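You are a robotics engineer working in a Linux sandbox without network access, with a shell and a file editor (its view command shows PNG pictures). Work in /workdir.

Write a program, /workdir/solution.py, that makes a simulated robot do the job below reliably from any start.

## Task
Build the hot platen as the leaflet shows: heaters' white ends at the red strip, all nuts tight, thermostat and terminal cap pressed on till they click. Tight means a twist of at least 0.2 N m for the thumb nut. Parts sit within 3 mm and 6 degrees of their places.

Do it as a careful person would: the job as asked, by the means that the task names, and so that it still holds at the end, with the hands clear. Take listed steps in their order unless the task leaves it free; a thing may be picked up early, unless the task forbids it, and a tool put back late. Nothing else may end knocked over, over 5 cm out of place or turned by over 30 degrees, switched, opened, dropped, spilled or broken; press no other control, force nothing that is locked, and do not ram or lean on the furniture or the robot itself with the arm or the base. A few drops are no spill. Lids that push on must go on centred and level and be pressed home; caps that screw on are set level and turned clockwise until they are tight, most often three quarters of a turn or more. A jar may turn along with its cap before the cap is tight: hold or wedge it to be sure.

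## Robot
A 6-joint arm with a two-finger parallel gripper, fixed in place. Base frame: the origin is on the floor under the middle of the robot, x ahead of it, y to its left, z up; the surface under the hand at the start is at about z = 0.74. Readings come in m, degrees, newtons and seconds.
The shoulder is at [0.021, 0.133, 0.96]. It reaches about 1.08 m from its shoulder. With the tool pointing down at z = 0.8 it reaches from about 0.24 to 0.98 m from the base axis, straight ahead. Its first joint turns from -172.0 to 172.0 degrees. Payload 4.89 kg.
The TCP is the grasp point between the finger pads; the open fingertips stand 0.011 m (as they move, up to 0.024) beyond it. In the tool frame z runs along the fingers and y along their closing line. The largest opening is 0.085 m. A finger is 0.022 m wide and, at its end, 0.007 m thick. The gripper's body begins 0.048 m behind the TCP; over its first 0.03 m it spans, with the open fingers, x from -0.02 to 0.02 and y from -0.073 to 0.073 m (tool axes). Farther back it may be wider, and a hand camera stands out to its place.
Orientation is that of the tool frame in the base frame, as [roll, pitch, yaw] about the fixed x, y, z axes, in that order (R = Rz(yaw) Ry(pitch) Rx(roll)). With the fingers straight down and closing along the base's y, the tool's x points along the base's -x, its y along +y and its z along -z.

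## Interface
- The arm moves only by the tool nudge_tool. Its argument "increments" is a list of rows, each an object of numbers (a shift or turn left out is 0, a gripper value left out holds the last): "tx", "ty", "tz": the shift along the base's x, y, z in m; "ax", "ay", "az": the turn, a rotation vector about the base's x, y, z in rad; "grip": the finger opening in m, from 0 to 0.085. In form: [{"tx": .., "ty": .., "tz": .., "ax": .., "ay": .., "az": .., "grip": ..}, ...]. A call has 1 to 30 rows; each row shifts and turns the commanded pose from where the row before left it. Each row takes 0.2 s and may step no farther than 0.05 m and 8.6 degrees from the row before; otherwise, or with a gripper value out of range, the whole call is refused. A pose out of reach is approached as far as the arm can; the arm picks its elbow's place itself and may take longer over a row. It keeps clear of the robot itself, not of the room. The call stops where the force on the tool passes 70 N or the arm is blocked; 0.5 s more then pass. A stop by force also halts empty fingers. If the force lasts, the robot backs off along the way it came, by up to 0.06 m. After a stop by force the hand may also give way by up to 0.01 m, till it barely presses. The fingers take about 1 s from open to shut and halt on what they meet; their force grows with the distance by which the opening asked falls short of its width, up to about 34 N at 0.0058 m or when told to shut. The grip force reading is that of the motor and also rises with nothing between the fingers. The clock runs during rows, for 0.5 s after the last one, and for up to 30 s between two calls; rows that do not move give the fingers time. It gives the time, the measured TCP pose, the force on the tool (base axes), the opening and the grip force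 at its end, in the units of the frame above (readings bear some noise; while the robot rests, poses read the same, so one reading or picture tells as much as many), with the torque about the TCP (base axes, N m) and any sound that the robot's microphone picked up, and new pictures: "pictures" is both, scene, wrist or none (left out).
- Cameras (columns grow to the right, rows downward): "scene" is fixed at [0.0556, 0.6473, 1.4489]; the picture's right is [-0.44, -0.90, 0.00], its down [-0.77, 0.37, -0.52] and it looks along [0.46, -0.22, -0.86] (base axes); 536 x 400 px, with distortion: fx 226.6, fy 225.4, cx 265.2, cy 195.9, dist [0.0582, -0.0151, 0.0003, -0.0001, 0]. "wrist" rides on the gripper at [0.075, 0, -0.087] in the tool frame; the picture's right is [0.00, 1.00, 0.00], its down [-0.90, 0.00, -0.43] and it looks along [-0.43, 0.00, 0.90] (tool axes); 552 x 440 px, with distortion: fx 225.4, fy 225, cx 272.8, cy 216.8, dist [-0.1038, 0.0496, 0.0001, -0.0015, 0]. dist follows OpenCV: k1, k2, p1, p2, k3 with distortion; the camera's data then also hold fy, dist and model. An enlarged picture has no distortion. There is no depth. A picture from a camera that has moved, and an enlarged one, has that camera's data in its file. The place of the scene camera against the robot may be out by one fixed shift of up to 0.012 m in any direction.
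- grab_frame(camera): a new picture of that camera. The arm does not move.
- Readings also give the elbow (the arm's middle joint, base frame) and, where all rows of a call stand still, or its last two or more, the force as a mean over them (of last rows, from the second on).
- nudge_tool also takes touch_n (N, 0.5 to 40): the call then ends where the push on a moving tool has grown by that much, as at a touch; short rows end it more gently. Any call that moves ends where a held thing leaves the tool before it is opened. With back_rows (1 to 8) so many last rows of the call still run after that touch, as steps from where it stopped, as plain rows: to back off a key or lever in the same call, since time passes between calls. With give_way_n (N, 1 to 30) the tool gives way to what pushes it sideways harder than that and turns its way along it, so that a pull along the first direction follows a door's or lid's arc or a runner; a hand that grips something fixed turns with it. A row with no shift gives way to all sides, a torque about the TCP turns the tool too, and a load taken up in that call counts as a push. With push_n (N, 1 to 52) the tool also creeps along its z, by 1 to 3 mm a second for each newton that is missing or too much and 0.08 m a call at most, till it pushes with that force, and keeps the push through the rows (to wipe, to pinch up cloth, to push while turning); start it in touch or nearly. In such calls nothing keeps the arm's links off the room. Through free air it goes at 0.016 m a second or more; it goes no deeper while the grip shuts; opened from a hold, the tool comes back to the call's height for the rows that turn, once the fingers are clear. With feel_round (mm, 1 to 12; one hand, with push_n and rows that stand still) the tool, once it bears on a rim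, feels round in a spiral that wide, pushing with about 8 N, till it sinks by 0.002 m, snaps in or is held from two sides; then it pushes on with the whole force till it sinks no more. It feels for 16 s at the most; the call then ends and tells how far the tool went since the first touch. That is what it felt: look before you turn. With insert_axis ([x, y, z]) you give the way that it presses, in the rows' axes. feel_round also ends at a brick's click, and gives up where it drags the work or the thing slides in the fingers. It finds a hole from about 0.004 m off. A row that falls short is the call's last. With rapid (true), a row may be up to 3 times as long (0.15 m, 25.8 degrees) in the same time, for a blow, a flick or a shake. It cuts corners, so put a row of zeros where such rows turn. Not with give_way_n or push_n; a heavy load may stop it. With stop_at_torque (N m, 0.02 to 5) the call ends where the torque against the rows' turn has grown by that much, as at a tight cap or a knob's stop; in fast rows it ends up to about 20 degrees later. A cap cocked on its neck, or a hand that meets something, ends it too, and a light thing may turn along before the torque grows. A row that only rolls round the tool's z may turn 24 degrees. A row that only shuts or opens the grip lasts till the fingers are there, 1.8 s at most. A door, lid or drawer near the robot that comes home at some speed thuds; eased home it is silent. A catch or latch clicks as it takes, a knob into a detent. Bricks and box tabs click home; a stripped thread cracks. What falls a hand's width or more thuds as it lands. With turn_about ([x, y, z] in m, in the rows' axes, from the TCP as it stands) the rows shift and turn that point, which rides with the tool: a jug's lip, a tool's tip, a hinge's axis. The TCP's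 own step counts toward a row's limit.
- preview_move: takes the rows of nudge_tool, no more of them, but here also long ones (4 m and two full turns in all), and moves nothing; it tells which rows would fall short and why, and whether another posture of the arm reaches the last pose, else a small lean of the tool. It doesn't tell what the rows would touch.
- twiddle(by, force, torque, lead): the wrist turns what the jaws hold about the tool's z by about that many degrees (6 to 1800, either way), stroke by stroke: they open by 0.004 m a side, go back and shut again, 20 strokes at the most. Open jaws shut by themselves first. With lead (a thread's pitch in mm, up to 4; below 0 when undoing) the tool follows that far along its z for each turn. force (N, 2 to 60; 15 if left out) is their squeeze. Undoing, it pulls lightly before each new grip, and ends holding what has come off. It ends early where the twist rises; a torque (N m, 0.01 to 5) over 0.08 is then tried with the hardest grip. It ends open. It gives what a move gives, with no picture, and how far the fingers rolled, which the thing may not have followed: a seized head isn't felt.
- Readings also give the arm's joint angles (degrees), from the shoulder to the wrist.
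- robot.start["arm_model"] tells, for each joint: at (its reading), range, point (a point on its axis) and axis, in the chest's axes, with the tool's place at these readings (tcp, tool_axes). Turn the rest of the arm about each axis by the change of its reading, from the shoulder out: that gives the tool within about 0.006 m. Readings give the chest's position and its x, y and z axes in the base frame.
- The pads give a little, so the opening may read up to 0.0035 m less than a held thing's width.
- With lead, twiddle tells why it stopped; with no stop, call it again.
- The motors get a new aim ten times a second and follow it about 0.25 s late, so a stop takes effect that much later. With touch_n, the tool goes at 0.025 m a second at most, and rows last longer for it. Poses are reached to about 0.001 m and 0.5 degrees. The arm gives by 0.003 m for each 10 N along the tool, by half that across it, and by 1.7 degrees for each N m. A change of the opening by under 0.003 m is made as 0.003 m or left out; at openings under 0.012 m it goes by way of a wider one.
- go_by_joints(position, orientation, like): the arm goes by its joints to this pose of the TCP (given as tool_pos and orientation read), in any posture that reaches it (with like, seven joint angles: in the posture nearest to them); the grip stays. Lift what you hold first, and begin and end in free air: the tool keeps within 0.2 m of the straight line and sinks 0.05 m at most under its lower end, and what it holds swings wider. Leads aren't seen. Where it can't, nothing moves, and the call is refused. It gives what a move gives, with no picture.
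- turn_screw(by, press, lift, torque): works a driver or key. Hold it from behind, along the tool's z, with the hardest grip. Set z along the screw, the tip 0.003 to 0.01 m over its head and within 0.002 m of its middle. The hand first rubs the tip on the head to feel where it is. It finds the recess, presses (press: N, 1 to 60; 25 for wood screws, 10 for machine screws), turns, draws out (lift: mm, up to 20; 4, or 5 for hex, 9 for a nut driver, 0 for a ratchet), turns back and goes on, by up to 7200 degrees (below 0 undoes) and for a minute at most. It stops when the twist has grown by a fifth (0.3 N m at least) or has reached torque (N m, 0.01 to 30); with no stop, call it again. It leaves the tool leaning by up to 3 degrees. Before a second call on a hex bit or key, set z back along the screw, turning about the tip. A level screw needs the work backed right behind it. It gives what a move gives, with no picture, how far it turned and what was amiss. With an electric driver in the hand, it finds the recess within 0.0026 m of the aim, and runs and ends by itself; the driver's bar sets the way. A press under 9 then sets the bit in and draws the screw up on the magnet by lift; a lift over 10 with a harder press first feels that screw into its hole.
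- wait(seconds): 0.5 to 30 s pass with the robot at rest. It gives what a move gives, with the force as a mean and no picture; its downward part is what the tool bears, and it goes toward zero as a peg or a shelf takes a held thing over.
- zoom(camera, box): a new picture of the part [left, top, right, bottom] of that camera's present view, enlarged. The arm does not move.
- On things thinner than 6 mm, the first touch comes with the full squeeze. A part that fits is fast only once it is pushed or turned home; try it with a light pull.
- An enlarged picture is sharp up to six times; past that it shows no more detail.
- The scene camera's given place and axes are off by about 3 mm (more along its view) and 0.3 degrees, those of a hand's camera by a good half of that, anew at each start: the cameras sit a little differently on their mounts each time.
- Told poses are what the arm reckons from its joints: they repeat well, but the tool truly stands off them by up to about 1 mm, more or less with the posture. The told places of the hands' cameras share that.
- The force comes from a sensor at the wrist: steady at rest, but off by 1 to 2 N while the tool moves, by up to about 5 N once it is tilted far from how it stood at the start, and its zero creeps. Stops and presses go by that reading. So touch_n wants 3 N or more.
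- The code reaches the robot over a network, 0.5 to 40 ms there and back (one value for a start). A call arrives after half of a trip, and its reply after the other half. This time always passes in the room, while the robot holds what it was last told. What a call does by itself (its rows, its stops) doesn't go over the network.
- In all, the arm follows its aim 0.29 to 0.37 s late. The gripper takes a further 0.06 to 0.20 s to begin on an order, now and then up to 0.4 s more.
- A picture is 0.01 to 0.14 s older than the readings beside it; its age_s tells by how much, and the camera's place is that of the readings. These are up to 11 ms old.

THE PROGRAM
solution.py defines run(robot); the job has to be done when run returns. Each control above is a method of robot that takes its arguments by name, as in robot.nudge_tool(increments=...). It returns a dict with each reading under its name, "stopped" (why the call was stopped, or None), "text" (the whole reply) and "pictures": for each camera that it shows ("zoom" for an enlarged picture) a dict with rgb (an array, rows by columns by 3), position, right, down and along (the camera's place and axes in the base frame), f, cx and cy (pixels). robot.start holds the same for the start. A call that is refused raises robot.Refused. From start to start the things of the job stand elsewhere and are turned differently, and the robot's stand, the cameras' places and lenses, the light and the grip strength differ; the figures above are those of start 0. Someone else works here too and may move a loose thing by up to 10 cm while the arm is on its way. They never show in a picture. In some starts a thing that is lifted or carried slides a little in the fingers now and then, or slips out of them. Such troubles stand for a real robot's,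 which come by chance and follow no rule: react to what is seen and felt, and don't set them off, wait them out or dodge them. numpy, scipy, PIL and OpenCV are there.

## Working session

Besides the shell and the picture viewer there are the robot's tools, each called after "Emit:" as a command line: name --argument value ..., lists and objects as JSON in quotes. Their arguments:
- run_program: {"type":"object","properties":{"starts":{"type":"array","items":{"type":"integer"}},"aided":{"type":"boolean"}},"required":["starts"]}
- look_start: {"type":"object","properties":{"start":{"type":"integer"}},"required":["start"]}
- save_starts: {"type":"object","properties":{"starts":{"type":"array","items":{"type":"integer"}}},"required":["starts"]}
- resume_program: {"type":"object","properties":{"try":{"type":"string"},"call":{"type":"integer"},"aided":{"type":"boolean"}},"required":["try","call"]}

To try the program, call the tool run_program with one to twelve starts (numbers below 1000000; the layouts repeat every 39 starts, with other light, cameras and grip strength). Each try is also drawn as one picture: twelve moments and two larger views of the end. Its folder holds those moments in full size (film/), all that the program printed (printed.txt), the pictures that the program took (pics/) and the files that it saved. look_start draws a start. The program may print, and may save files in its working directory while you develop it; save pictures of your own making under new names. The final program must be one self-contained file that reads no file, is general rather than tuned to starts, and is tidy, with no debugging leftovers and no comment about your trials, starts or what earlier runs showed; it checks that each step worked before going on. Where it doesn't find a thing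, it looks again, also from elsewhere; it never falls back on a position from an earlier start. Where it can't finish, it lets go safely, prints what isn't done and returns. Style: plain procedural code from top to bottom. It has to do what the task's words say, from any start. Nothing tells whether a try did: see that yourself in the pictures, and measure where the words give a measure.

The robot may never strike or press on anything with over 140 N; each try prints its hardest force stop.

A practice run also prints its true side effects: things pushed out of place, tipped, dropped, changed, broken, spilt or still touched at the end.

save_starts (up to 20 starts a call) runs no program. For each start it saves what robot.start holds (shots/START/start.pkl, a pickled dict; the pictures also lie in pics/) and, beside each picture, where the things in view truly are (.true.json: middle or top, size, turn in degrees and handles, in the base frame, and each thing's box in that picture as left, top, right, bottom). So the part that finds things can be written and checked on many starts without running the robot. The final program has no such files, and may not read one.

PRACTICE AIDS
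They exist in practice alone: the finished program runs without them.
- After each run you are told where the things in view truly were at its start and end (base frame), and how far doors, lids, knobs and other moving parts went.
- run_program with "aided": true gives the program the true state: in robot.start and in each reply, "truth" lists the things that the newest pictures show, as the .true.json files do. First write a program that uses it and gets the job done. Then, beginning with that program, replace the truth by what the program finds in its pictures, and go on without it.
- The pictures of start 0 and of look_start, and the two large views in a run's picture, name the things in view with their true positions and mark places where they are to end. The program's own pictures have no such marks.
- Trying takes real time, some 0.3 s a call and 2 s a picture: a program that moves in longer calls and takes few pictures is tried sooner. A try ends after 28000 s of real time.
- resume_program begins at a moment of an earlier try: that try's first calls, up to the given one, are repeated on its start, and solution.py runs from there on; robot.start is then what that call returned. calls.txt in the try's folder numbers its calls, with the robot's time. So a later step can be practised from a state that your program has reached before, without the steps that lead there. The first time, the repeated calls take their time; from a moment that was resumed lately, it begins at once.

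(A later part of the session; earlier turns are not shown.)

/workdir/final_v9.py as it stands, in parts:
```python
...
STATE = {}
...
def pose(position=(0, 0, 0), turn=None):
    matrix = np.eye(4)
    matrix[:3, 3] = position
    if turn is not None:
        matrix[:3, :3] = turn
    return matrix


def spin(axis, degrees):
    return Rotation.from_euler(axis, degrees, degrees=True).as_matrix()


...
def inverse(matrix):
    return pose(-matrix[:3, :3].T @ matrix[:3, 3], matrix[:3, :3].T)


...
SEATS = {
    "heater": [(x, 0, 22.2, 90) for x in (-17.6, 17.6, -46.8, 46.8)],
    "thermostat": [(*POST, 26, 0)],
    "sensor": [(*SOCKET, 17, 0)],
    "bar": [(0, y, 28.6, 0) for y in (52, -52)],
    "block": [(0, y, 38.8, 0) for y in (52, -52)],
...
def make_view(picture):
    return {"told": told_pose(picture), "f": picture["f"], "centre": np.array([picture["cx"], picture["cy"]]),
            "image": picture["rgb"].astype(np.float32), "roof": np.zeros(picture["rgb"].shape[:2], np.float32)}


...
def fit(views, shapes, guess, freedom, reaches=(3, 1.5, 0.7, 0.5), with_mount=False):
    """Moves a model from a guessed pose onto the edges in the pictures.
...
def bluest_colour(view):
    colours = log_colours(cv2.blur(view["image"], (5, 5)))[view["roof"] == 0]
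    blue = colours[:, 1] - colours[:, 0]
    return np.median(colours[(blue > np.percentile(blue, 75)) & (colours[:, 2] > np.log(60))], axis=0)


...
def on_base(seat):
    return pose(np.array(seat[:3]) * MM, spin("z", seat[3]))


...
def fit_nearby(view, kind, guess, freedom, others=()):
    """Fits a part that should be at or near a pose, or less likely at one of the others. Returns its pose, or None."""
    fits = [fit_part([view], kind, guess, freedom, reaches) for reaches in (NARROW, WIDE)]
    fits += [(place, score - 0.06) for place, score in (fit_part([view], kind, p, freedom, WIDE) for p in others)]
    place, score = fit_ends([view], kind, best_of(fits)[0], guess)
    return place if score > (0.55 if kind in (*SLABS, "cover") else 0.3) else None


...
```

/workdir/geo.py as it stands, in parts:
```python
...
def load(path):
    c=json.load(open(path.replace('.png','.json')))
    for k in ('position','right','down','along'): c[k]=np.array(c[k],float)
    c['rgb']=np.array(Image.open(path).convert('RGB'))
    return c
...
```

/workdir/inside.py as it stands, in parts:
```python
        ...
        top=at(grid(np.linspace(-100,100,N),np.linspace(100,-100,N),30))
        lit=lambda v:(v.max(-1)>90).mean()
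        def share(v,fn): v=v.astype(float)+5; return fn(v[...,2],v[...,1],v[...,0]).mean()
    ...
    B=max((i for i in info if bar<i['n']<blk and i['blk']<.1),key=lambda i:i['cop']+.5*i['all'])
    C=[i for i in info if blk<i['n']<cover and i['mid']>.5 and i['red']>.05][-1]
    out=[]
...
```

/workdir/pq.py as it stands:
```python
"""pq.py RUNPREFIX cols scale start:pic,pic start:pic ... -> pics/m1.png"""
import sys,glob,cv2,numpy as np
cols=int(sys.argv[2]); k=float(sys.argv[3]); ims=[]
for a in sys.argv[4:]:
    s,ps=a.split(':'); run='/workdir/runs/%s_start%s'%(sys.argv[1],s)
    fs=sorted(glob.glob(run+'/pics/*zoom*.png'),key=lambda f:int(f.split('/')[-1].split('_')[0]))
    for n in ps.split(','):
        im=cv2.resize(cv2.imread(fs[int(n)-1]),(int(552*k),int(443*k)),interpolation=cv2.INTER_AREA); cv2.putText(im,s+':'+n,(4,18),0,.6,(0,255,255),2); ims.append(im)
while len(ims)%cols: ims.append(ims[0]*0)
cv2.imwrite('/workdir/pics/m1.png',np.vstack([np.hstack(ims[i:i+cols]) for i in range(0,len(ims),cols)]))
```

View /workdir/pics/m1.png

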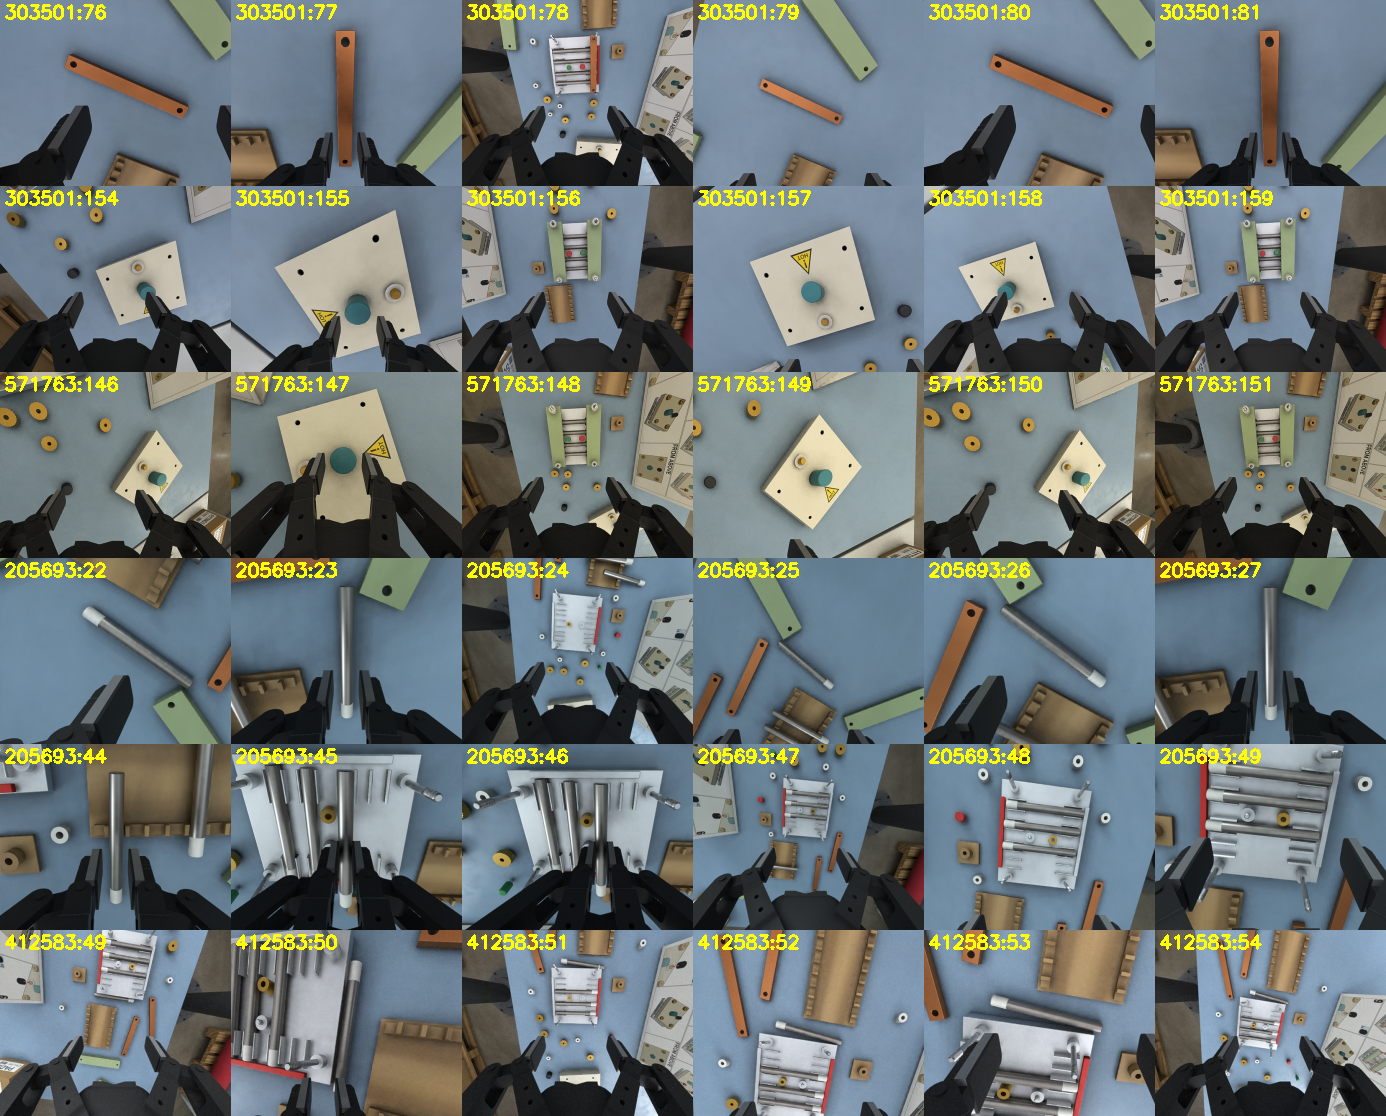

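Emit:
run_program --starts '[93632,304377,144877,385062,398530,93924,407989,299334,107907,341426,689425,8896]'

```text
start 93632: the program ran to its end; ended at 1641 s after 670 calls; force stops 0; side effects: none; picture: runs/073_start93632/film.png
truly, at the start (base frame, m): cartridge heater middle [0.254, 0.772, 0.758], turned -58.0 degrees; cartridge heater middle [0.498, 0.787, 0.758], turned -61.0 degrees; cartridge heater middle [0.515, 0.755, 0.758], turned -61.0 degrees; cartridge heater middle [0.532, 0.724, 0.758], turned -61.0 degrees; heat sensor middle [0.592, 0.639, 0.754], turned 170.0 degrees; copper clamp bar middle [0.303, 0.576, 0.745], turned 178.0 degrees; insulating block middle [0.271, 0.772, 0.746], turned 49.0 degrees; copper clamp bar middle [0.422, 0.634, 0.745], turned -27.0 degrees; insulating block middle [0.409, 0.943, 0.746], turned -121.0 degrees; platen cover middle [0.801, 0.276, 0.767], turned -129.0 degrees; white spacer middle [0.853, 0.54, 0.747], turned -164.0 degrees; white spacer middle [0.798, 0.592, 0.747], turned 8.0 degrees; white spacer middle [0.645, 0.426, 0.747], turned 136.0 degrees; white spacer middle [0.752, 0.638, 0.747], turned 164.0 degrees; safety thermostat middle [0.668, 0.567, 0.749], turned -1.0 degrees; terminal cap middle [0.613, 0.267, 0.749], turned -151.0 degrees
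truly, at the end (base frame, m): platen cover middle [0.565, 0.524, 0.808], turned -45.0 degrees; terminal cap middle [0.604, 0.563, 0.822], turned -133.0 degrees; thumb nut middle [0.579, 0.436, 0.815], turned 96.0 degrees; thumb nut middle [0.477, 0.538, 0.815], turned 36.0 degrees; thumb nut middle [0.551, 0.611, 0.815], turned 14.0 degrees; thumb nut middle [0.652, 0.509, 0.815], turned -80.0 degrees; heater plate middle [0.565, 0.523, 0.78], turned -45.0 degrees; sensor stand middle [0.633, 0.647, 0.75], turned -45.0 degrees; heater stand middle [0.506, 0.771, 0.749], turned -61.0 degrees; leaflet middle [0.854, 0.741, 0.873], turned -44.0 degrees
The platen is built.

start 304377: the program ran to its end; ended at 1703 s after 724 calls; force stops 0; side effects: none; picture: runs/073_start304377/film.png
truly, at the start (base frame, m): cartridge heater middle [0.451, 0.765, 0.746], turned 142.0 degrees; cartridge heater middle [0.556, 0.751, 0.758], turned -51.0 degrees; cartridge heater middle [0.579, 0.723, 0.758], turned -51.0 degrees; cartridge heater middle [0.601, 0.695, 0.758], turned -51.0 degrees; heat sensor middle [0.423, 0.464, 0.754], turned -34.0 degrees; copper clamp bar middle [0.339, 0.618, 0.745], turned 108.0 degrees; insulating block middle [0.427, 0.803, 0.746], turned 45.0 degrees; copper clamp bar middle [0.473, 0.584, 0.745], turned -130.0 degrees; insulating block middle [0.272, 0.801, 0.746], turned 16.0 degrees; platen cover middle [1.039, 0.358, 0.767], turned -79.0 degrees; white spacer middle [0.843, 0.456, 0.747], turned -124.0 degrees; white spacer middle [0.883, 0.436, 0.747], turned -115.0 degrees; white spacer middle [0.888, 0.2, 0.747], turned 40.0 degrees; white spacer middle [0.913, 0.512, 0.747], turned 179.0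 degrees; terminal cap middle [0.717, 0.263, 0.749], turned -170.0 degrees; thumb nut middle [0.71, 0.39, 0.747], turned -87.0 degrees
truly, at the end (base frame, m): platen cover middle [0.636, 0.525, 0.808], turned -45.0 degrees; terminal cap middle [0.675, 0.564, 0.822], turned -155.0 degrees; thumb nut middle [0.649, 0.436, 0.815], turned -163.0 degrees; thumb nut middle [0.723, 0.51, 0.815], turned 64.0 degrees; thumb nut middle [0.548, 0.538, 0.816], turned 150.0 degrees; thumb nut middle [0.621, 0.611, 0.816], turned 102.0 degrees; heater plate middle [0.635, 0.524, 0.78], turned -45.0 degrees; sensor stand middle [0.703, 0.647, 0.75], turned -45.0 degrees; heater stand middle [0.567, 0.737, 0.749], turned -51.0 degrees; leaflet middle [0.91, 0.735, 0.873], turned -42.0 degrees
The platen is built.

start 144877: the program ran to its end; ended at 1632 s after 686 calls; force stops 0; side effects: none; picture: runs/073_start144877/film.png
truly, at the start (base frame, m): cartridge heater middle [0.408, 0.814, 0.758], turned -66.0 degrees; cartridge heater middle [0.423, 0.781, 0.758], turned -66.0 degrees; cartridge heater middle [0.438, 0.749, 0.758], turned -66.0 degrees; cartridge heater middle [0.452, 0.716, 0.758], turned -66.0 degrees; copper clamp bar middle [0.271, 0.589, 0.745], turned -50.0 degrees; insulating block middle [0.156, 0.728, 0.746], turned 20.0 degrees; copper clamp bar middle [0.405, 0.448, 0.745], turned 143.0 degrees; insulating block middle [0.288, 0.925, 0.746], turned 19.0 degrees; platen cover middle [0.823, 0.239, 0.767], turned -47.0 degrees; white spacer middle [0.547, 0.401, 0.747], turned -107.0 degrees; white spacer middle [0.841, 0.407, 0.747], turned 65.0 degrees; white spacer middle [0.673, 0.493, 0.747], turned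 -112.0 degrees; white spacer middle [0.709, 0.563, 0.747], turned 126.0 degrees; safety thermostat middle [0.628, 0.548, 0.749], turned 44.0 degrees; terminal cap middle [0.564, 0.332, 0.749], turned -92.0 degrees; thumb nut middle [0.637, 0.381, 0.747], turned -78.0 degrees
truly, at the end (base frame, m): platen cover middle [0.496, 0.524, 0.808], turned -45.0 degrees; terminal cap middle [0.535, 0.563, 0.822], turned -79.0 degrees; thumb nut middle [0.481, 0.611, 0.815], turned -29.0 degrees; thumb nut middle [0.407, 0.538, 0.815], turned -7.0 degrees; thumb nut middle [0.582, 0.509, 0.816], turned -41.0 degrees; thumb nut middle [0.509, 0.436, 0.816], turned -47.0 degrees; heater plate middle [0.495, 0.523, 0.78], turned -45.0 degrees; sensor stand middle [0.562, 0.647, 0.75], turned -45.0 degrees; heater stand middle [0.431, 0.765, 0.749], turned -66.0 degrees; leaflet middle [0.709, 0.798, 0.873], turned -50.0 degrees
The platen is built.

start 385062: the program ran to its end; ended at 1683 s after 688 calls; force stops 0; side effects: none; picture: runs/073_start385062/film.png
truly, at the start (base frame, m): cartridge heater middle [0.4, 0.723, 0.746], turned -32.0 degrees; cartridge heater middle [0.44, 0.636, 0.758], turned -47.0 degrees; cartridge heater middle [0.464, 0.61, 0.758], turned -47.0 degrees; cartridge heater middle [0.489, 0.584, 0.758], turned -47.0 degrees; heat sensor middle [0.764, 0.38, 0.754], turned -33.0 degrees; copper clamp bar middle [0.298, 0.468, 0.745], turned 85.0 degrees; insulating block middle [0.312, 0.786, 0.746], turned -22.0 degrees; copper clamp bar middle [0.49, 0.296, 0.745], turned -34.0 degrees; insulating block middle [0.138, 0.628, 0.746], turned 145.0 degrees; platen cover middle [0.951, 0.306, 0.767],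 turned -7.0 degrees; white spacer middle [0.381, 0.359, 0.747], turned 107.0 degrees; white spacer middle [0.427, 0.271, 0.747], turned -92.0 degrees; white spacer middle [0.636, 0.481, 0.747], turned 172.0 degrees; white spacer middle [0.685, 0.405, 0.747], turned 147.0 degrees; safety thermostat middle [0.667, 0.534, 0.749], turned -119.0 degrees; terminal cap middle [0.598, 0.208, 0.749], turned 175.0 degrees
truly, at the end (base frame, m): platen cover middle [0.531, 0.417, 0.808], turned -45.0 degrees; terminal cap middle [0.57, 0.456, 0.822], turned -170.0 degrees; thumb nut middle [0.545, 0.33, 0.815], turned -112.0 degrees; thumb nut middle [0.443, 0.432, 0.815], turned -122.0 degrees; thumb nut middle [0.618, 0.404, 0.815], turned -34.0 degrees; thumb nut middle [0.516, 0.505, 0.815], turned -23.0 degrees; heater plate middle [0.53, 0.418, 0.78], turned -45.0 degrees; sensor stand middle [0.598, 0.541, 0.75], turned -45.0 degrees; leaflet middle [0.719, 0.672, 0.873], turned -45.0 degrees; heater stand middle [0.452, 0.623, 0.749], turned -47.0 degrees
The platen is built.

start 398530: the program ran to its end; ended at 1658 s after 687 calls; force stops 0; side effects: none; picture: runs/073_start398530/film.png
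truly, at the start (base frame, m): cartridge heater middle [0.288, 0.758, 0.758], turned -116.0 degrees; cartridge heater middle [0.359, 0.684, 0.758], turned -56.0 degrees; cartridge heater middle [0.379, 0.654, 0.758], turned -56.0 degrees; cartridge heater middle [0.399, 0.624, 0.758], turned -56.0 degrees; heat sensor middle [0.581, 0.595, 0.754], turned 111.0 degrees; copper clamp bar middle [0.146, 0.649, 0.745], turned 48.0 degrees; insulating block middle [0.274, 0.774, 0.746], turned 34.0 degrees; copper clamp bar middle [0.233, 0.542, 0.745], turned -68.0 degrees; insulating block middle [0.115, 0.813, 0.746], turned 4.0 degrees; platen cover middle [0.797, 0.241, 0.767], turned 154.0 degrees; white spacer middle [0.568, 0.53, 0.747], turned 37.0 degrees; white spacer middle [0.515, 0.681, 0.747], turned 179.0 degrees; white spacer middle [0.534, 0.395, 0.747], turned 174.0 degrees; white spacer middle [0.42, 0.339, 0.747], turned -24.0 degrees; safety thermostat middle [0.664, 0.547, 0.749], turned -115.0 degrees; terminal cap middle [0.541, 0.33, 0.749], turned 82.0 degrees
truly, at the end (base frame, m): platen cover middle [0.46, 0.488, 0.808], turned -46.0 degrees; terminal cap middle [0.499, 0.526, 0.822], turned 97.0 degrees; thumb nut middle [0.547, 0.473, 0.815], turned -10.0 degrees; thumb nut middle [0.372, 0.502, 0.815], turned -165.0 degrees; thumb nut middle [0.446, 0.575, 0.815], turned 23.0 degrees; thumb nut middle [0.473, 0.4, 0.815], turned 83.0 degrees; heater plate middle [0.46, 0.487, 0.78], turned -45.0 degrees; sensor stand middle [0.527, 0.612, 0.75], turned -45.0 degrees; heater stand middle [0.369, 0.669, 0.749], turned -56.0 degrees; leaflet middle [0.66, 0.738, 0.873], turned -44.0 degrees
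The platen is built.

start 93924: the program ran to its end; ended at 1691 s after 684 calls; force stops 0; side effects: none; picture: runs/073_start93924/film.png
truly, at the start (base frame, m): cartridge heater middle [0.421, 0.722, 0.758], turned 132.0 degrees; cartridge heater middle [0.345, 0.769, 0.758], turned -70.0 degrees; cartridge heater middle [0.484, 0.683, 0.758], turned -47.0 degrees; cartridge heater middle [0.509, 0.657, 0.758], turned -47.0 degrees; heat sensor middle [0.738, 0.507, 0.754], turned -131.0 degrees; copper clamp bar middle [0.407, 0.407, 0.745], turned 149.0 degrees; insulating block middle [0.322, 0.759, 0.746], turned 49.0 degrees; copper clamp bar middle [0.324, 0.591, 0.745], turned 107.0 degrees; insulating block middle [0.235, 0.799, 0.746], turned 48.0 degrees; platen cover middle [0.888, 0.317, 0.767], turned 166.0 degrees; white spacer middle [0.62, 0.673, 0.747], turned 86.0 degrees; white spacer middle [0.587, 0.378, 0.747], turned 171.0 degrees; white spacer middle [0.635, 0.285, 0.747], turned 128.0 degrees; white spacer middle [0.762, 0.16, 0.747], turned 61.0 degrees; safety thermostat middle [0.675, 0.515, 0.749], turned -3.0 degrees; terminal cap middle [0.71, 0.239, 0.749], turned -95.0 degrees
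truly, at the end (base frame, m): platen cover middle [0.529, 0.488, 0.808], turned -45.0 degrees; terminal cap middle [0.568, 0.528, 0.822], turned -64.0 degrees; thumb nut middle [0.617, 0.474, 0.815], turned -56.0 degrees; thumb nut middle [0.442, 0.502, 0.815], turned -141.0 degrees; thumb nut middle [0.515, 0.576, 0.815], turned -6.0 degrees; thumb nut middle [0.544, 0.4, 0.815], turned -108.0 degrees; heater plate middle [0.53, 0.488, 0.78], turned -45.0 degrees; sensor stand middle [0.597, 0.612, 0.75], turned -45.0 degrees; heater stand middle [0.472, 0.696, 0.749], turned -47.0 degrees; leaflet middle [0.698, 0.799, 0.873], turned -43.0 degrees
The platen is built.

start 407989: the program ran to its end; ended at 1790 s after 765 calls; force stops 0; side effects: none; picture: runs/073_start407989/film.png
truly, at the start (base frame, m): cartridge heater middle [0.46, 0.751, 0.758], turned -44.0 degrees; cartridge heater middle [0.486, 0.726, 0.758], turned -44.0 degrees; cartridge heater middle [0.512, 0.702, 0.758], turned -44.0 degrees; cartridge heater middle [0.538, 0.677, 0.758], turned -44.0 degrees; heat sensor middle [0.714, 0.622, 0.754], turned 2.0 degrees; copper clamp bar middle [0.382, 0.549, 0.745], turned 25.0 degrees; insulating block middle [0.356, 0.783, 0.746], turned 46.0 degrees; copper clamp bar middle [0.452, 0.948, 0.745], turned -22.0 degrees; insulating block middle [0.213, 0.759, 0.746], turned 56.0 degrees; platen cover middle [0.927, 0.326, 0.767], turned -177.0 degrees; white spacer middle [0.736, 0.405, 0.747], turned -35.0 degrees; white spacer middle [0.766, 0.446, 0.747], turned 129.0 degrees; white spacer middle [0.452, 0.419, 0.747], turned 135.0 degrees; safety thermostat middle [0.794, 0.515, 0.749], turned 143.0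 degrees; terminal cap middle [0.708, 0.245, 0.749], turned 6.0 degrees; thumb nut middle [0.543, 0.354, 0.747], turned 178.0 degrees
truly, at the end (base frame, m): platen cover middle [0.565, 0.522, 0.808], turned -44.0 degrees; terminal cap middle [0.603, 0.562, 0.822], turned 37.0 degrees; thumb nut middle [0.582, 0.434, 0.816], turned -70.0 degrees; thumb nut middle [0.551, 0.609, 0.815], turned 16.0 degrees; thumb nut middle [0.478, 0.534, 0.816], turned 169.0 degrees; thumb nut middle [0.654, 0.509, 0.815], turned 41.0 degrees; heater plate middle [0.566, 0.522, 0.78], turned -44.0 degrees; sensor stand middle [0.633, 0.647, 0.75], turned -45.0 degrees; heater stand middle [0.499, 0.714, 0.749], turned -44.0 degrees; leaflet middle [0.809, 0.732, 0.873], turned -41.0 degrees
The platen is built.

start 299334: the program ran to its end; ended at 1706 s after 682 calls; force stops 0; side effects: none; picture: runs/073_start299334/film.png
truly, at the start (base frame, m): cartridge heater middle [0.266, 0.736, 0.746], turned 151.0 degrees; cartridge heater middle [0.456, 0.704, 0.758], turned -41.0 degrees; cartridge heater middle [0.483, 0.68, 0.758], turned -41.0 degrees; cartridge heater middle [0.51, 0.656, 0.758], turned -41.0 degrees; heat sensor middle [0.741, 0.525, 0.754], turned -48.0 degrees; copper clamp bar middle [0.466, 0.836, 0.745], turned 141.0 degrees; insulating block middle [0.264, 0.541, 0.746], turned 157.0 degrees; copper clamp bar middle [0.322, 0.721, 0.745], turned -137.0 degrees; insulating block middle [0.198, 0.752, 0.746], turned -152.0 degrees; platen cover middle [0.862, 0.253, 0.767], turned 45.0 degrees; white spacer middle [0.415, 0.579, 0.747], turned -34.0 degrees; white spacer middle [0.7, 0.419, 0.747], turned 103.0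 degrees; white spacer middle [0.716, 0.579, 0.747], turned -119.0 degrees; white spacer middle [0.676, 0.535, 0.747], turned -161.0 degrees; safety thermostat middle [0.666, 0.586, 0.749], turned -16.0 degrees; terminal cap middle [0.647, 0.121, 0.749], turned -147.0 degrees
truly, at the end (base frame, m): platen cover middle [0.53, 0.488, 0.808], turned -45.0 degrees; terminal cap middle [0.569, 0.527, 0.822], turned -117.0 degrees; thumb nut middle [0.617, 0.474, 0.815], turned -104.0 degrees; thumb nut middle [0.516, 0.576, 0.815], turned 107.0 degrees; thumb nut middle [0.544, 0.401, 0.815], turned -152.0 degrees; thumb nut middle [0.442, 0.503, 0.815], turned 67.0 degrees; heater plate middle [0.53, 0.488, 0.78], turned -45.0 degrees; sensor stand middle [0.598, 0.612, 0.75], turned -45.0 degrees; heater stand middle [0.47, 0.692, 0.749], turned -41.0 degrees; leaflet middle [0.851, 0.676, 0.873], turned -46.0 degrees
The platen is built.

start 107907: the program ran to its end; ended at 1715 s after 708 calls; force stops 0; side effects: none; picture: runs/073_start107907/film.png
truly, at the start (base frame, m): cartridge heater middle [0.74, 0.029, 0.758], turned -90.0 degrees; cartridge heater middle [0.74, -0.007, 0.758], turned -90.0 degrees; cartridge heater middle [0.74, -0.043, 0.758], turned -90.0 degrees; cartridge heater middle [0.74, -0.079, 0.758], turned -90.0 degrees; heat sensor middle [0.894, -0.322, 0.754], turned 110.0 degrees; copper clamp bar middle [0.491, -0.169, 0.745], turned -66.0 degrees; insulating block middle [0.763, 0.124, 0.746], turned -170.0 degrees; copper clamp bar middle [0.556, 0.014, 0.745], turned 54.0 degrees; insulating block middle [0.572, 0.21, 0.746], turned -15.0 degrees; platen cover middle [0.817, -0.596,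 0.767], turned 0.0 degrees; white spacer middle [0.609, -0.343, 0.747], turned -115.0 degrees; white spacer middle [0.502, -0.376, 0.747], turned 124.0 degrees; white spacer middle [0.863, -0.07, 0.747], turned 22.0 degrees; white spacer middle [0.794, -0.432, 0.747], turned -8.0 degrees; safety thermostat middle [0.795, -0.281, 0.749], turned 176.0 degrees; terminal cap middle [0.625, -0.511, 0.749], turned 124.0 degrees
truly, at the end (base frame, m): platen cover middle [0.671, -0.23, 0.808], turned -90.0 degrees; terminal cap middle [0.726, -0.23, 0.822], turned 138.0 degrees; thumb nut middle [0.618, -0.158, 0.815], turned -98.0 degrees; thumb nut middle [0.618, -0.302, 0.815], turned -86.0 degrees; thumb nut middle [0.722, -0.158, 0.815], turned -18.0 degrees; thumb nut middle [0.722, -0.302, 0.815], turned -38.0 degrees; heater plate middle [0.67, -0.23, 0.78], turned -90.0 degrees; sensor stand middle [0.805, -0.19, 0.75], turned -90.0 degrees; heater stand middle [0.74, -0.025, 0.749], turned -90.0 degrees; leaflet middle [1.021, -0.202, 0.873], turned -91.0 degrees
The platen is built.

start 341426: the program ran to its end; ended at 1702 s after 693 calls; force stops 0; side effects: none; picture: runs/073_start341426/film.png
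truly, at the start (base frame, m): cartridge heater middle [0.405, 0.876, 0.746], turned 64.0 degrees; cartridge heater middle [0.281, 0.737, 0.752], turned -42.0 degrees; cartridge heater middle [0.399, 0.676, 0.758], turned -52.0 degrees; cartridge heater middle [0.421, 0.648, 0.758], turned -52.0 degrees; heat sensor middle [0.629, 0.342, 0.754], turned -30.0 degrees; copper clamp bar middle [0.292, 0.54, 0.745], turned 129.0 degrees; insulating block middle [0.29, 0.83, 0.746], turned 45.0 degrees; copper clamp bar middle [0.287, 0.631, 0.745], turned -52.0 degrees; insulating block middle [0.192, 0.901, 0.746], turned -179.0 degrees; platen cover middle [0.837, 0.346, 0.767], turned 95.0 degrees; white spacer middle [0.609, 0.312, 0.747], turned 78.0 degrees; white spacer middle [0.626, 0.388, 0.747], turned -143.0 degrees; white spacer middle [0.68, 0.607, 0.747], turned 84.0 degrees; white spacer middle [0.623, 0.477, 0.747], turned -19.0 degrees; safety thermostat middle [0.643, 0.669, 0.749], turned 38.0 degrees; terminal cap middle [0.587, 0.234, 0.749], turned -41.0 degrees
truly, at the end (base frame, m): platen cover middle [0.493, 0.524, 0.808], turned -45.0 degrees; terminal cap middle [0.532, 0.563, 0.822], turned -15.0 degrees; thumb nut middle [0.581, 0.51, 0.815], turned 141.0 degrees; thumb nut middle [0.406, 0.537, 0.815], turned 100.0 degrees; thumb nut middle [0.479, 0.611, 0.815], turned 11.0 degrees; thumb nut middle [0.508, 0.436, 0.815], turned 16.0 degrees; heater plate middle [0.494, 0.523, 0.78], turned -45.0 degrees; sensor stand middle [0.562, 0.647, 0.75], turned -45.0 degrees; heater stand middle [0.388, 0.69, 0.749], turned -52.0 degrees; leaflet middle [0.714, 0.785, 0.873], turned -48.0 degrees
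The platen is built.

start 689425: the program ran to its end; ended at 1884 s after 777 calls; force stops 0; side effects: none; picture: runs/073_start689425/film.png
truly, at the start (base frame, m): cartridge heater middle [0.483, 0.742, 0.758], turned -55.0 degrees; cartridge heater middle [0.533, 0.728, 0.758], turned -62.0 degrees; cartridge heater middle [0.55, 0.696, 0.758], turned -62.0 degrees; cartridge heater middle [0.567, 0.664, 0.758], turned -62.0 degrees; heat sensor middle [0.771, 0.48, 0.754], turned -142.0 degrees; copper clamp bar middle [0.333, 0.609, 0.745], turned 110.0 degrees; insulating block middle [0.389, 0.764, 0.746], turned 51.0 degrees; copper clamp bar middle [0.508, 0.477, 0.745], turned 145.0 degrees; insulating block middle [0.339, 0.894, 0.746], turned 82.0 degrees; platen cover middle [1.021, 0.367, 0.767], turned -106.0 degrees; white spacer middle [0.704, 0.746, 0.747], turned 91.0 degrees; white spacer middle [0.877, 0.255, 0.747], turned -43.0 degrees; white spacer middle [0.566, 0.356, 0.747], turned -135.0 degrees; white spacer middle [0.756, 0.583, 0.747], turned -36.0 degrees; safety thermostat middle [0.787, 0.649, 0.749], turned -36.0 degrees; terminal cap middle [0.839, 0.417, 0.749], turned -5.0 degrees
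truly, at the end (base frame, m): platen cover middle [0.636, 0.523, 0.808], turned -45.0 degrees; terminal cap middle [0.675, 0.562, 0.822], turned 10.0 degrees; thumb nut middle [0.651, 0.436, 0.815], turned -127.0 degrees; thumb nut middle [0.724, 0.51, 0.815], turned 17.0 degrees; thumb nut middle [0.622, 0.611, 0.815], turned 70.0 degrees; thumb nut middle [0.549, 0.538, 0.815], turned 31.0 degrees; heater plate middle [0.637, 0.524, 0.78], turned -45.0 degrees; sensor stand middle [0.703, 0.647, 0.75], turned -45.0 degrees; heater stand middle [0.542, 0.712, 0.749], turned -62.0 degrees; leaflet middle [0.823, 0.83, 0.873], turned -44.0 degrees
The platen is built.

start 8896: the program ran to its end; ended at 1717 s after 693 calls; force stops 0; side effects: none; picture: runs/073_start8896/film.png
truly, at the start (base frame, m): cartridge heater middle [0.904, 0.319, 0.746], turned 63.0 degrees; cartridge heater middle [0.832, 0.245, 0.758], turned -73.0 degrees; cartridge heater middle [0.842, 0.211, 0.758], turned -73.0 degrees; cartridge heater middle [0.853, 0.176, 0.758], turned -73.0 degrees; heat sensor middle [0.797, -0.201, 0.754], turned 118.0 degrees; copper clamp bar middle [0.696, 0.469, 0.745], turned 2.0 degrees; insulating block middle [0.962, 0.169, 0.746], turned 92.0 degrees; copper clamp bar middle [0.89, 0.365, 0.745], turned 171.0 degrees; insulating block middle [0.986, 0.463, 0.746], turned -32.0 degrees; platen cover middle [0.982, -0.329, 0.767], turned 158.0 degrees; white spacer middle [0.64, 0.042, 0.747], turned 54.0 degrees; white spacer middle [0.662, 0.13, 0.747], turned -125.0 degrees; white spacer middle [0.603, 0.122, 0.747], turned -33.0 degrees; white spacer middle [0.769, -0.105, 0.747], turned -127.0 degrees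; terminal cap middle [0.696, -0.219, 0.749], turned 19.0 degrees; thumb nut middle [0.663, -0.134, 0.747], turned -77.0 degrees
truly, at the end (base frame, m): platen cover middle [0.77, 0.02, 0.808], turned -90.0 degrees; terminal cap middle [0.825, 0.02, 0.822], turned 33.0 degrees; thumb nut middle [0.822, -0.052, 0.815], turned -97.0 degrees; thumb nut middle [0.822, 0.092, 0.815], turned -156.0 degrees; thumb nut middle [0.718, -0.052, 0.815], turned 162.0 degrees; thumb nut middle [0.718, 0.092, 0.815], turned -90.0 degrees; heater plate middle [0.77, 0.02, 0.78], turned -90.0 degrees; sensor stand middle [0.905, 0.06, 0.75], turned -90.0 degrees; heater stand middle [0.837, 0.228, 0.749], turned -73.0 degrees; leaflet middle [1.108, 0.045, 0.873], turned -90.0 degrees
The platen is built.
```

```bash
cd /workdir && A="93632:0.565,0.523 304377:0.635,0.524 144877:0.495,0.523 385062:0.53,0.418 398530:0.46,0.487 93924:0.53,0.488 407989:0.566,0.522 299334:0.53,0.488 107907:0.67,-0.23,-90 341426:0.494,0.523 689425:0.637,0.524 8896:0.77,0.02,-90"; sed -i "s/C=\[i for i in info if blk<i\['n'\]<cover and i\['mid'\]>.5 and i\['red'\]>.05\]/C=[i for i in info if blk<i['n']<cover and i['all']>.8 and i['red']>.05]/; s/lit=lambda v:(v.max(-1)>90)/lit=lambda v:(v.max(-1)>60)/" inside.py; python inside.py 073 $A; python seq.py 073 $A | sed 's/rPPP@p[0-9]*(1 calls)//'
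```

```text
93632 197 20 
304377 208 23  r@p127(7 calls) r@p158(6 calls)
144877 201 21 
385062 201 21 
398530 201 21 
93924 199 21 
407989 213 22  r@p65(1 calls) rP.P.P.P.@p85(1 calls)
299334 201 21 
107907 212 22  r@p44(6 calls)
341426 207 22  r@p67(1 calls)
689425 234 24 r@p21(4 calls) r@p25(4 calls) r@p75(1 calls) r@p214(7 calls)
8896 202 21 
```

View /workdir/pics/m1.png

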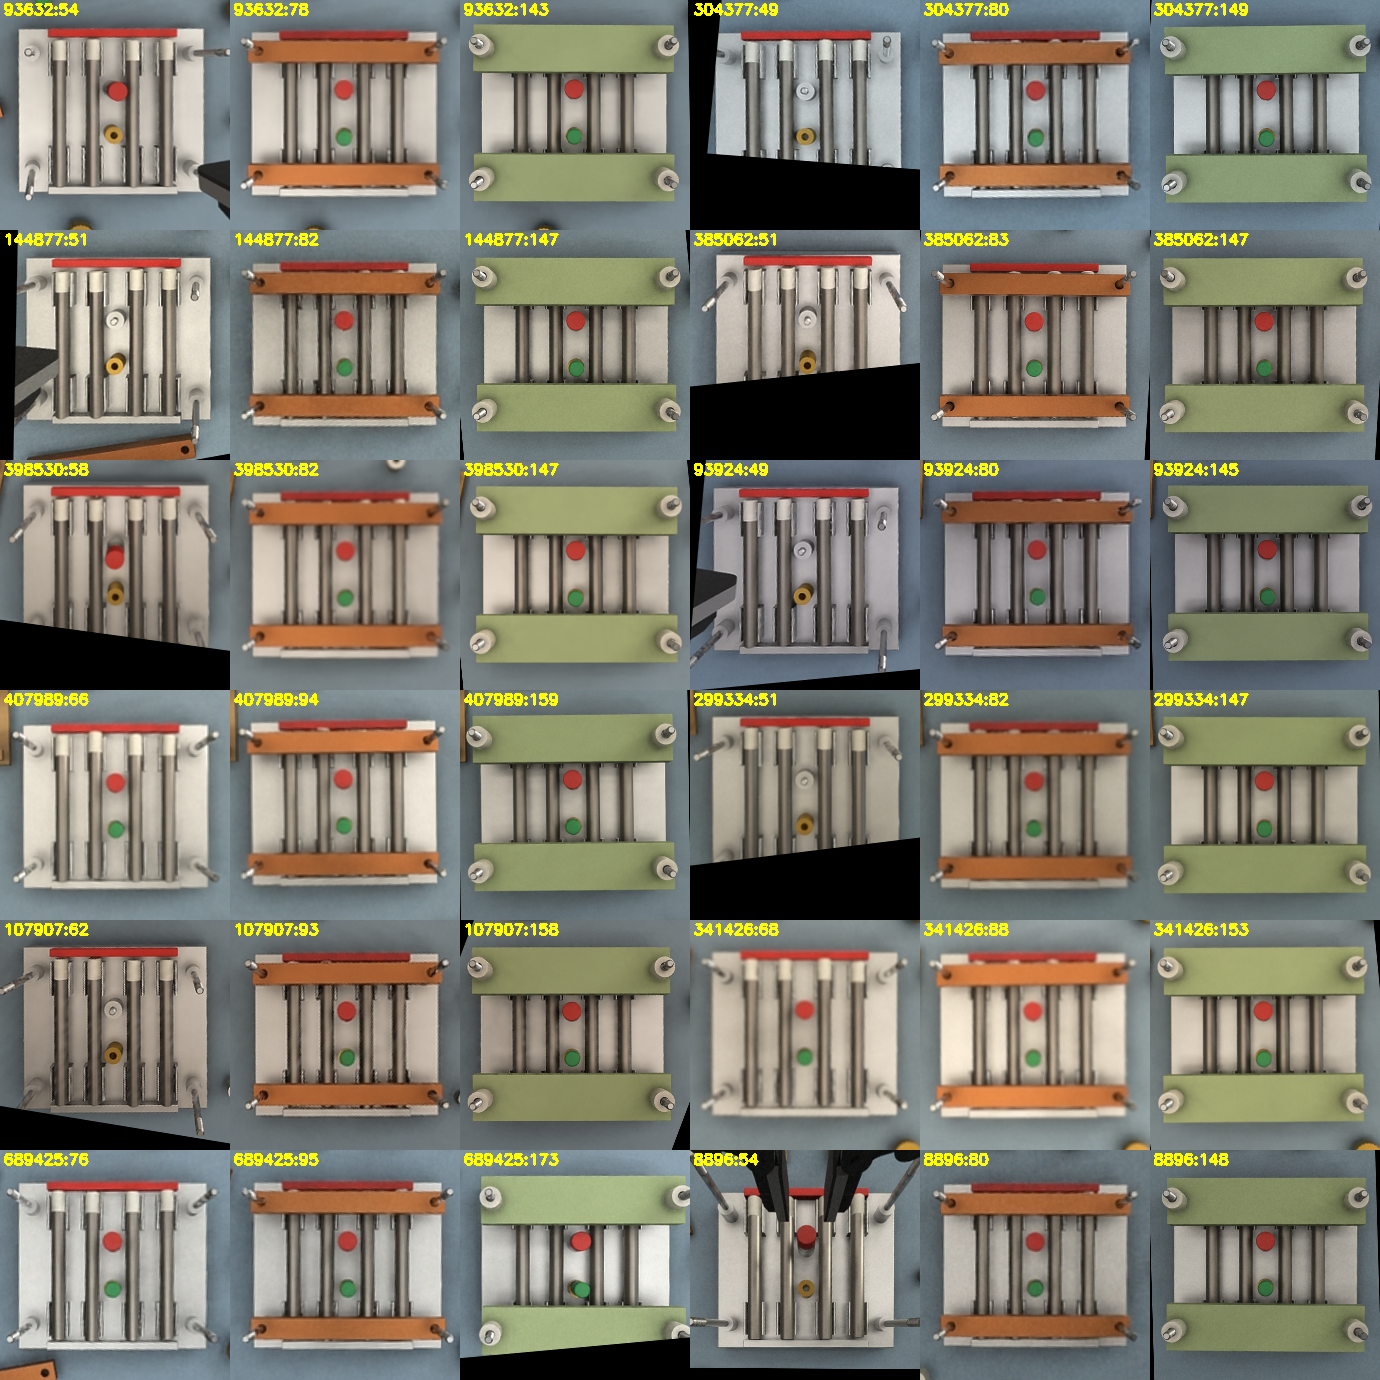

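```bash
cd /workdir && cat > hm.py <<'E'
"""hm.py PREFIX start:x,y,turn:pics : heaters' offsets from their seats, against the plate fitted in the same picture"""
import sys,glob,json,cv2,numpy as np
import final_v9 as S
for a in sys.argv[2:]:
    s,xy,ps=a.split(':'); v=[*map(float,xy.split(','))]
    fs=sorted(glob.glob('runs/%s_start%s/pics/*zoom*.png'%(sys.argv[1],s)),key=lambda f:int(f.split('/')[-1].split('_')[0]))
    S.STATE.update(mount_error=np.zeros(6))
    def view(n):
        d=json.load(open(fs[n-1][:-3]+'json')); d['rgb']=cv2.imread(fs[n-1])[...,::-1]; return S.make_view(d)
    S.STATE['table_tint']=np.median([S.bluest_colour(view(n))[:2] for n in range(1,12)],axis=0)
    for n in map(int,ps.split(',')):
        w=view(n); b,sc=S.fit([w],S.PLATE,S.pose([*v[:2],.74],S.spin('z',v[2])),(6,6,4,.5,.5,2),(7,5,3,2,1,.7,.5)); o=[]
        for seat in sorted(S.SEATS['heater']):
            t=b@S.on_base(seat); p=S.fit_nearby(w,'heater',t,(3,1,.3,0,.3,1))
            o.append(None if p is None else round(float((S.inverse(t)@p)[0,3]*1e3),1))
        print(s,n,'%.2f'%sc,o)
E
python hm.py 073 407989:0.565,0.523,-45:32,39,46,48,53,55,60,61,66; python pq.py 073 4 0.62 407989:48,55,84,86,88,90,92,94 689425:21,22,25,29 689425:214,215,216 107907:45
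```

```text
407989 32 0.53 [None, None, 2.0, None]
407989 39 0.56 [None, 7.9, -2.0, -2.0]
407989 46 0.58 [None, None, -1.9, -1.9]
407989 48 0.47 [-1.4, None, -1.5, -1.5]
407989 53 0.69 [-2.1, 0.9, None, -2.1]
407989 55 0.35 [None, None, 12.2, None]
407989 60 0.62 [-1.5, 1.1, -1.4, None]
407989 61 0.62 [-1.5, None, -1.3, None]
407989 66 0.83 [-1.6, 1.2, -1.2, -1.5]
```

View /workdir/pics/m1.png

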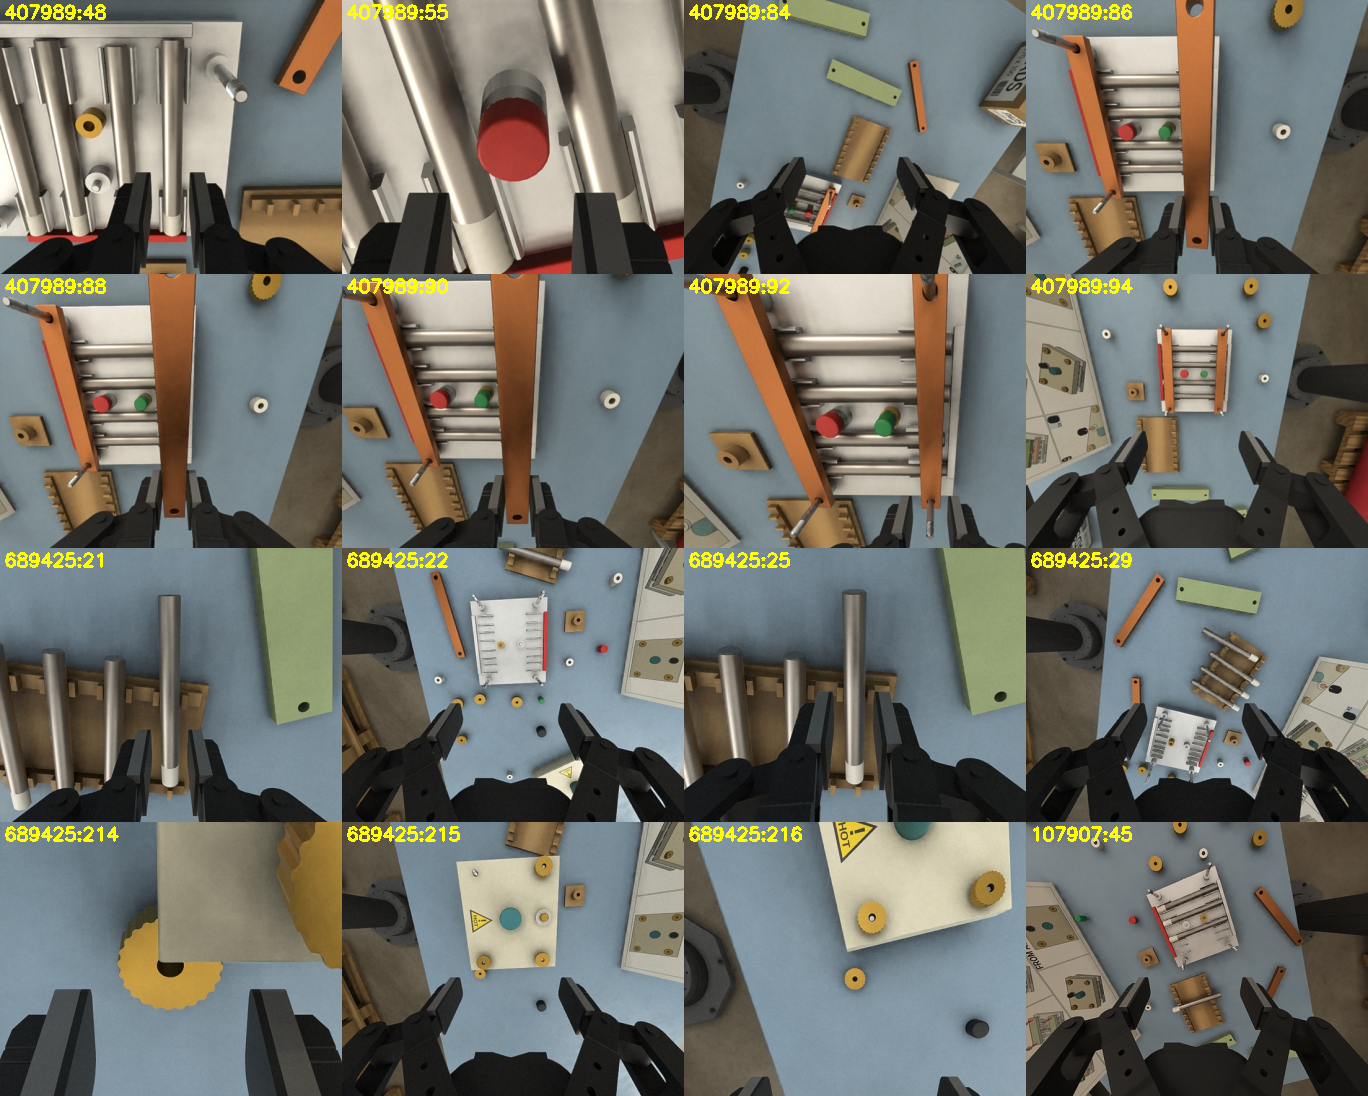

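Emit:
run_program --starts '[411079,643846,722032]'

```text
start 411079: the program ran to its end; ended at 1693 s after 688 calls; force stops 0; side effects: none; picture: runs/074_start411079/film.png
truly, at the start (base frame, m): cartridge heater middle [0.329, 0.808, 0.758], turned -42.0 degrees; cartridge heater middle [0.355, 0.784, 0.758], turned -42.0 degrees; cartridge heater middle [0.382, 0.76, 0.758], turned -42.0 degrees; cartridge heater middle [0.433, 0.678, 0.746], turned 145.0 degrees; heat sensor middle [0.504, 0.602, 0.754], turned -76.0 degrees; copper clamp bar middle [0.251, 0.623, 0.745], turned 65.0 degrees; insulating block middle [0.179, 0.692, 0.746], turned 51.0 degrees; copper clamp bar middle [0.036, 0.81, 0.745], turned -136.0 degrees; insulating block middle [0.168, 0.843, 0.746], turned 44.0 degrees; platen cover middle [0.786, 0.404, 0.767], turned -149.0 degrees; white spacer middle [0.552, 0.684, 0.747], turned -125.0 degrees; white spacer middle [0.563, 0.283, 0.747], turned 34.0 degrees; white spacer middle [0.608, 0.311, 0.747], turned 144.0 degrees; white spacer middle [0.388, 0.333, 0.747], turned -129.0 degrees; safety thermostat middle [0.557, 0.627, 0.749], turned 143.0 degrees; terminal cap middle [0.625, 0.26, 0.749], turned 166.0 degrees
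truly, at the end (base frame, m): platen cover middle [0.424, 0.524, 0.808], turned -45.0 degrees; terminal cap middle [0.463, 0.563, 0.822], turned -165.0 degrees; thumb nut middle [0.438, 0.436, 0.815], turned 167.0 degrees; thumb nut middle [0.336, 0.537, 0.815], turned 143.0 degrees; thumb nut middle [0.41, 0.611, 0.815], turned -117.0 degrees; thumb nut middle [0.512, 0.509, 0.815], turned -118.0 degrees; heater plate middle [0.424, 0.523, 0.78], turned -45.0 degrees; sensor stand middle [0.491, 0.647, 0.75], turned -45.0 degrees; leaflet middle [0.669, 0.756, 0.873], turned -46.0 degrees; heater stand middle [0.369, 0.772, 0.749], turned -42.0 degrees
The platen is built.

start 643846: the program ran to its end; ended at 1691 s after 715 calls; force stops 0; side effects: none; picture: runs/074_start643846/film.png
truly, at the start (base frame, m): cartridge heater middle [0.362, 0.763, 0.746], turned 124.0 degrees; cartridge heater middle [0.454, 0.729, 0.758], turned -39.0 degrees; cartridge heater middle [0.482, 0.706, 0.758], turned -39.0 degrees; cartridge heater middle [0.51, 0.684, 0.758], turned -39.0 degrees; heat sensor middle [0.39, 0.431, 0.754], turned 154.0 degrees; copper clamp bar middle [0.355, 0.624, 0.745], turned -45.0 degrees; insulating block middle [0.299, 0.754, 0.746], turned 47.0 degrees; copper clamp bar middle [0.399, 0.64, 0.745], turned -45.0 degrees; insulating block middle [0.178, 0.827, 0.746], turned 174.0 degrees; platen cover middle [0.96, 0.306, 0.767], turned -175.0 degrees; white spacer middle [0.535, 0.791, 0.747], turned 155.0 degrees; white spacer middle [0.571, 0.269, 0.747], turned -150.0 degrees; white spacer middle [0.797, 0.412, 0.747], turned -10.0 degrees; white spacer middle [0.665, 0.305, 0.747], turned -68.0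 degrees; terminal cap middle [0.717, 0.255, 0.749], turned -67.0 degrees; thumb nut middle [0.529, 0.351, 0.747], turned 168.0 degrees
truly, at the end (base frame, m): platen cover middle [0.566, 0.523, 0.808], turned -45.0 degrees; terminal cap middle [0.606, 0.562, 0.822], turned -33.0 degrees; thumb nut middle [0.58, 0.435, 0.815], turned 89.0 degrees; thumb nut middle [0.478, 0.537, 0.815], turned -100.0 degrees; thumb nut middle [0.654, 0.508, 0.815], turned -36.0 degrees; thumb nut middle [0.552, 0.61, 0.815], turned -117.0 degrees; heater plate middle [0.566, 0.523, 0.78], turned -45.0 degrees; sensor stand middle [0.633, 0.647, 0.75], turned -45.0 degrees; heater stand middle [0.468, 0.717, 0.749], turned -39.0 degrees; leaflet middle [0.787, 0.776, 0.873], turned -48.0 degrees
The platen is built.

start 722032: the program ran to its end; ended at 1718 s after 712 calls; force stops 0; side effects: none; picture: runs/074_start722032/film.png
truly, at the start (base frame, m): cartridge heater middle [0.313, 0.754, 0.75], turned 106.0 degrees; cartridge heater middle [0.402, 0.719, 0.758], turned -42.0 degrees; cartridge heater middle [0.428, 0.695, 0.758], turned -42.0 degrees; cartridge heater middle [0.504, 0.725, 0.755], turned -41.0 degrees; heat sensor middle [0.502, 0.376, 0.754], turned -44.0 degrees; copper clamp bar middle [0.326, 0.504, 0.745], turned 82.0 degrees; insulating block middle [0.147, 0.798, 0.746], turned -136.0 degrees; copper clamp bar middle [0.37, 0.604, 0.745], turned -49.0 degrees; insulating block middle [0.392, 0.926, 0.746], turned 118.0 degrees; platen cover middle [0.786, 0.224, 0.767], turned 129.0 degrees; white spacer middle [0.662, 0.456, 0.747], turned -41.0 degrees; white spacer middle [0.568, 0.311, 0.747], turned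 94.0 degrees; white spacer middle [0.813, 0.473, 0.747], turned -4.0 degrees; white spacer middle [0.763, 0.419, 0.747], turned 31.0 degrees; safety thermostat middle [0.738, 0.502, 0.749], turned 46.0 degrees; terminal cap middle [0.654, 0.173, 0.749], turned -84.0 degrees
truly, at the end (base frame, m): platen cover middle [0.53, 0.486, 0.809], turned -46.0 degrees; terminal cap middle [0.569, 0.525, 0.822], turned -49.0 degrees; thumb nut middle [0.442, 0.502, 0.816], turned 135.0 degrees; thumb nut middle [0.544, 0.4, 0.816], turned -104.0 degrees; thumb nut middle [0.516, 0.575, 0.816], turned -96.0 degrees; thumb nut middle [0.617, 0.473, 0.816], turned -149.0 degrees; heater plate middle [0.53, 0.487, 0.78], turned -45.0 degrees; sensor stand middle [0.598, 0.612, 0.75], turned -45.0 degrees; leaflet middle [0.777, 0.731, 0.873], turned -49.0 degrees; heater stand middle [0.415, 0.707, 0.749], turned -42.0 degrees
The platen is built.
```

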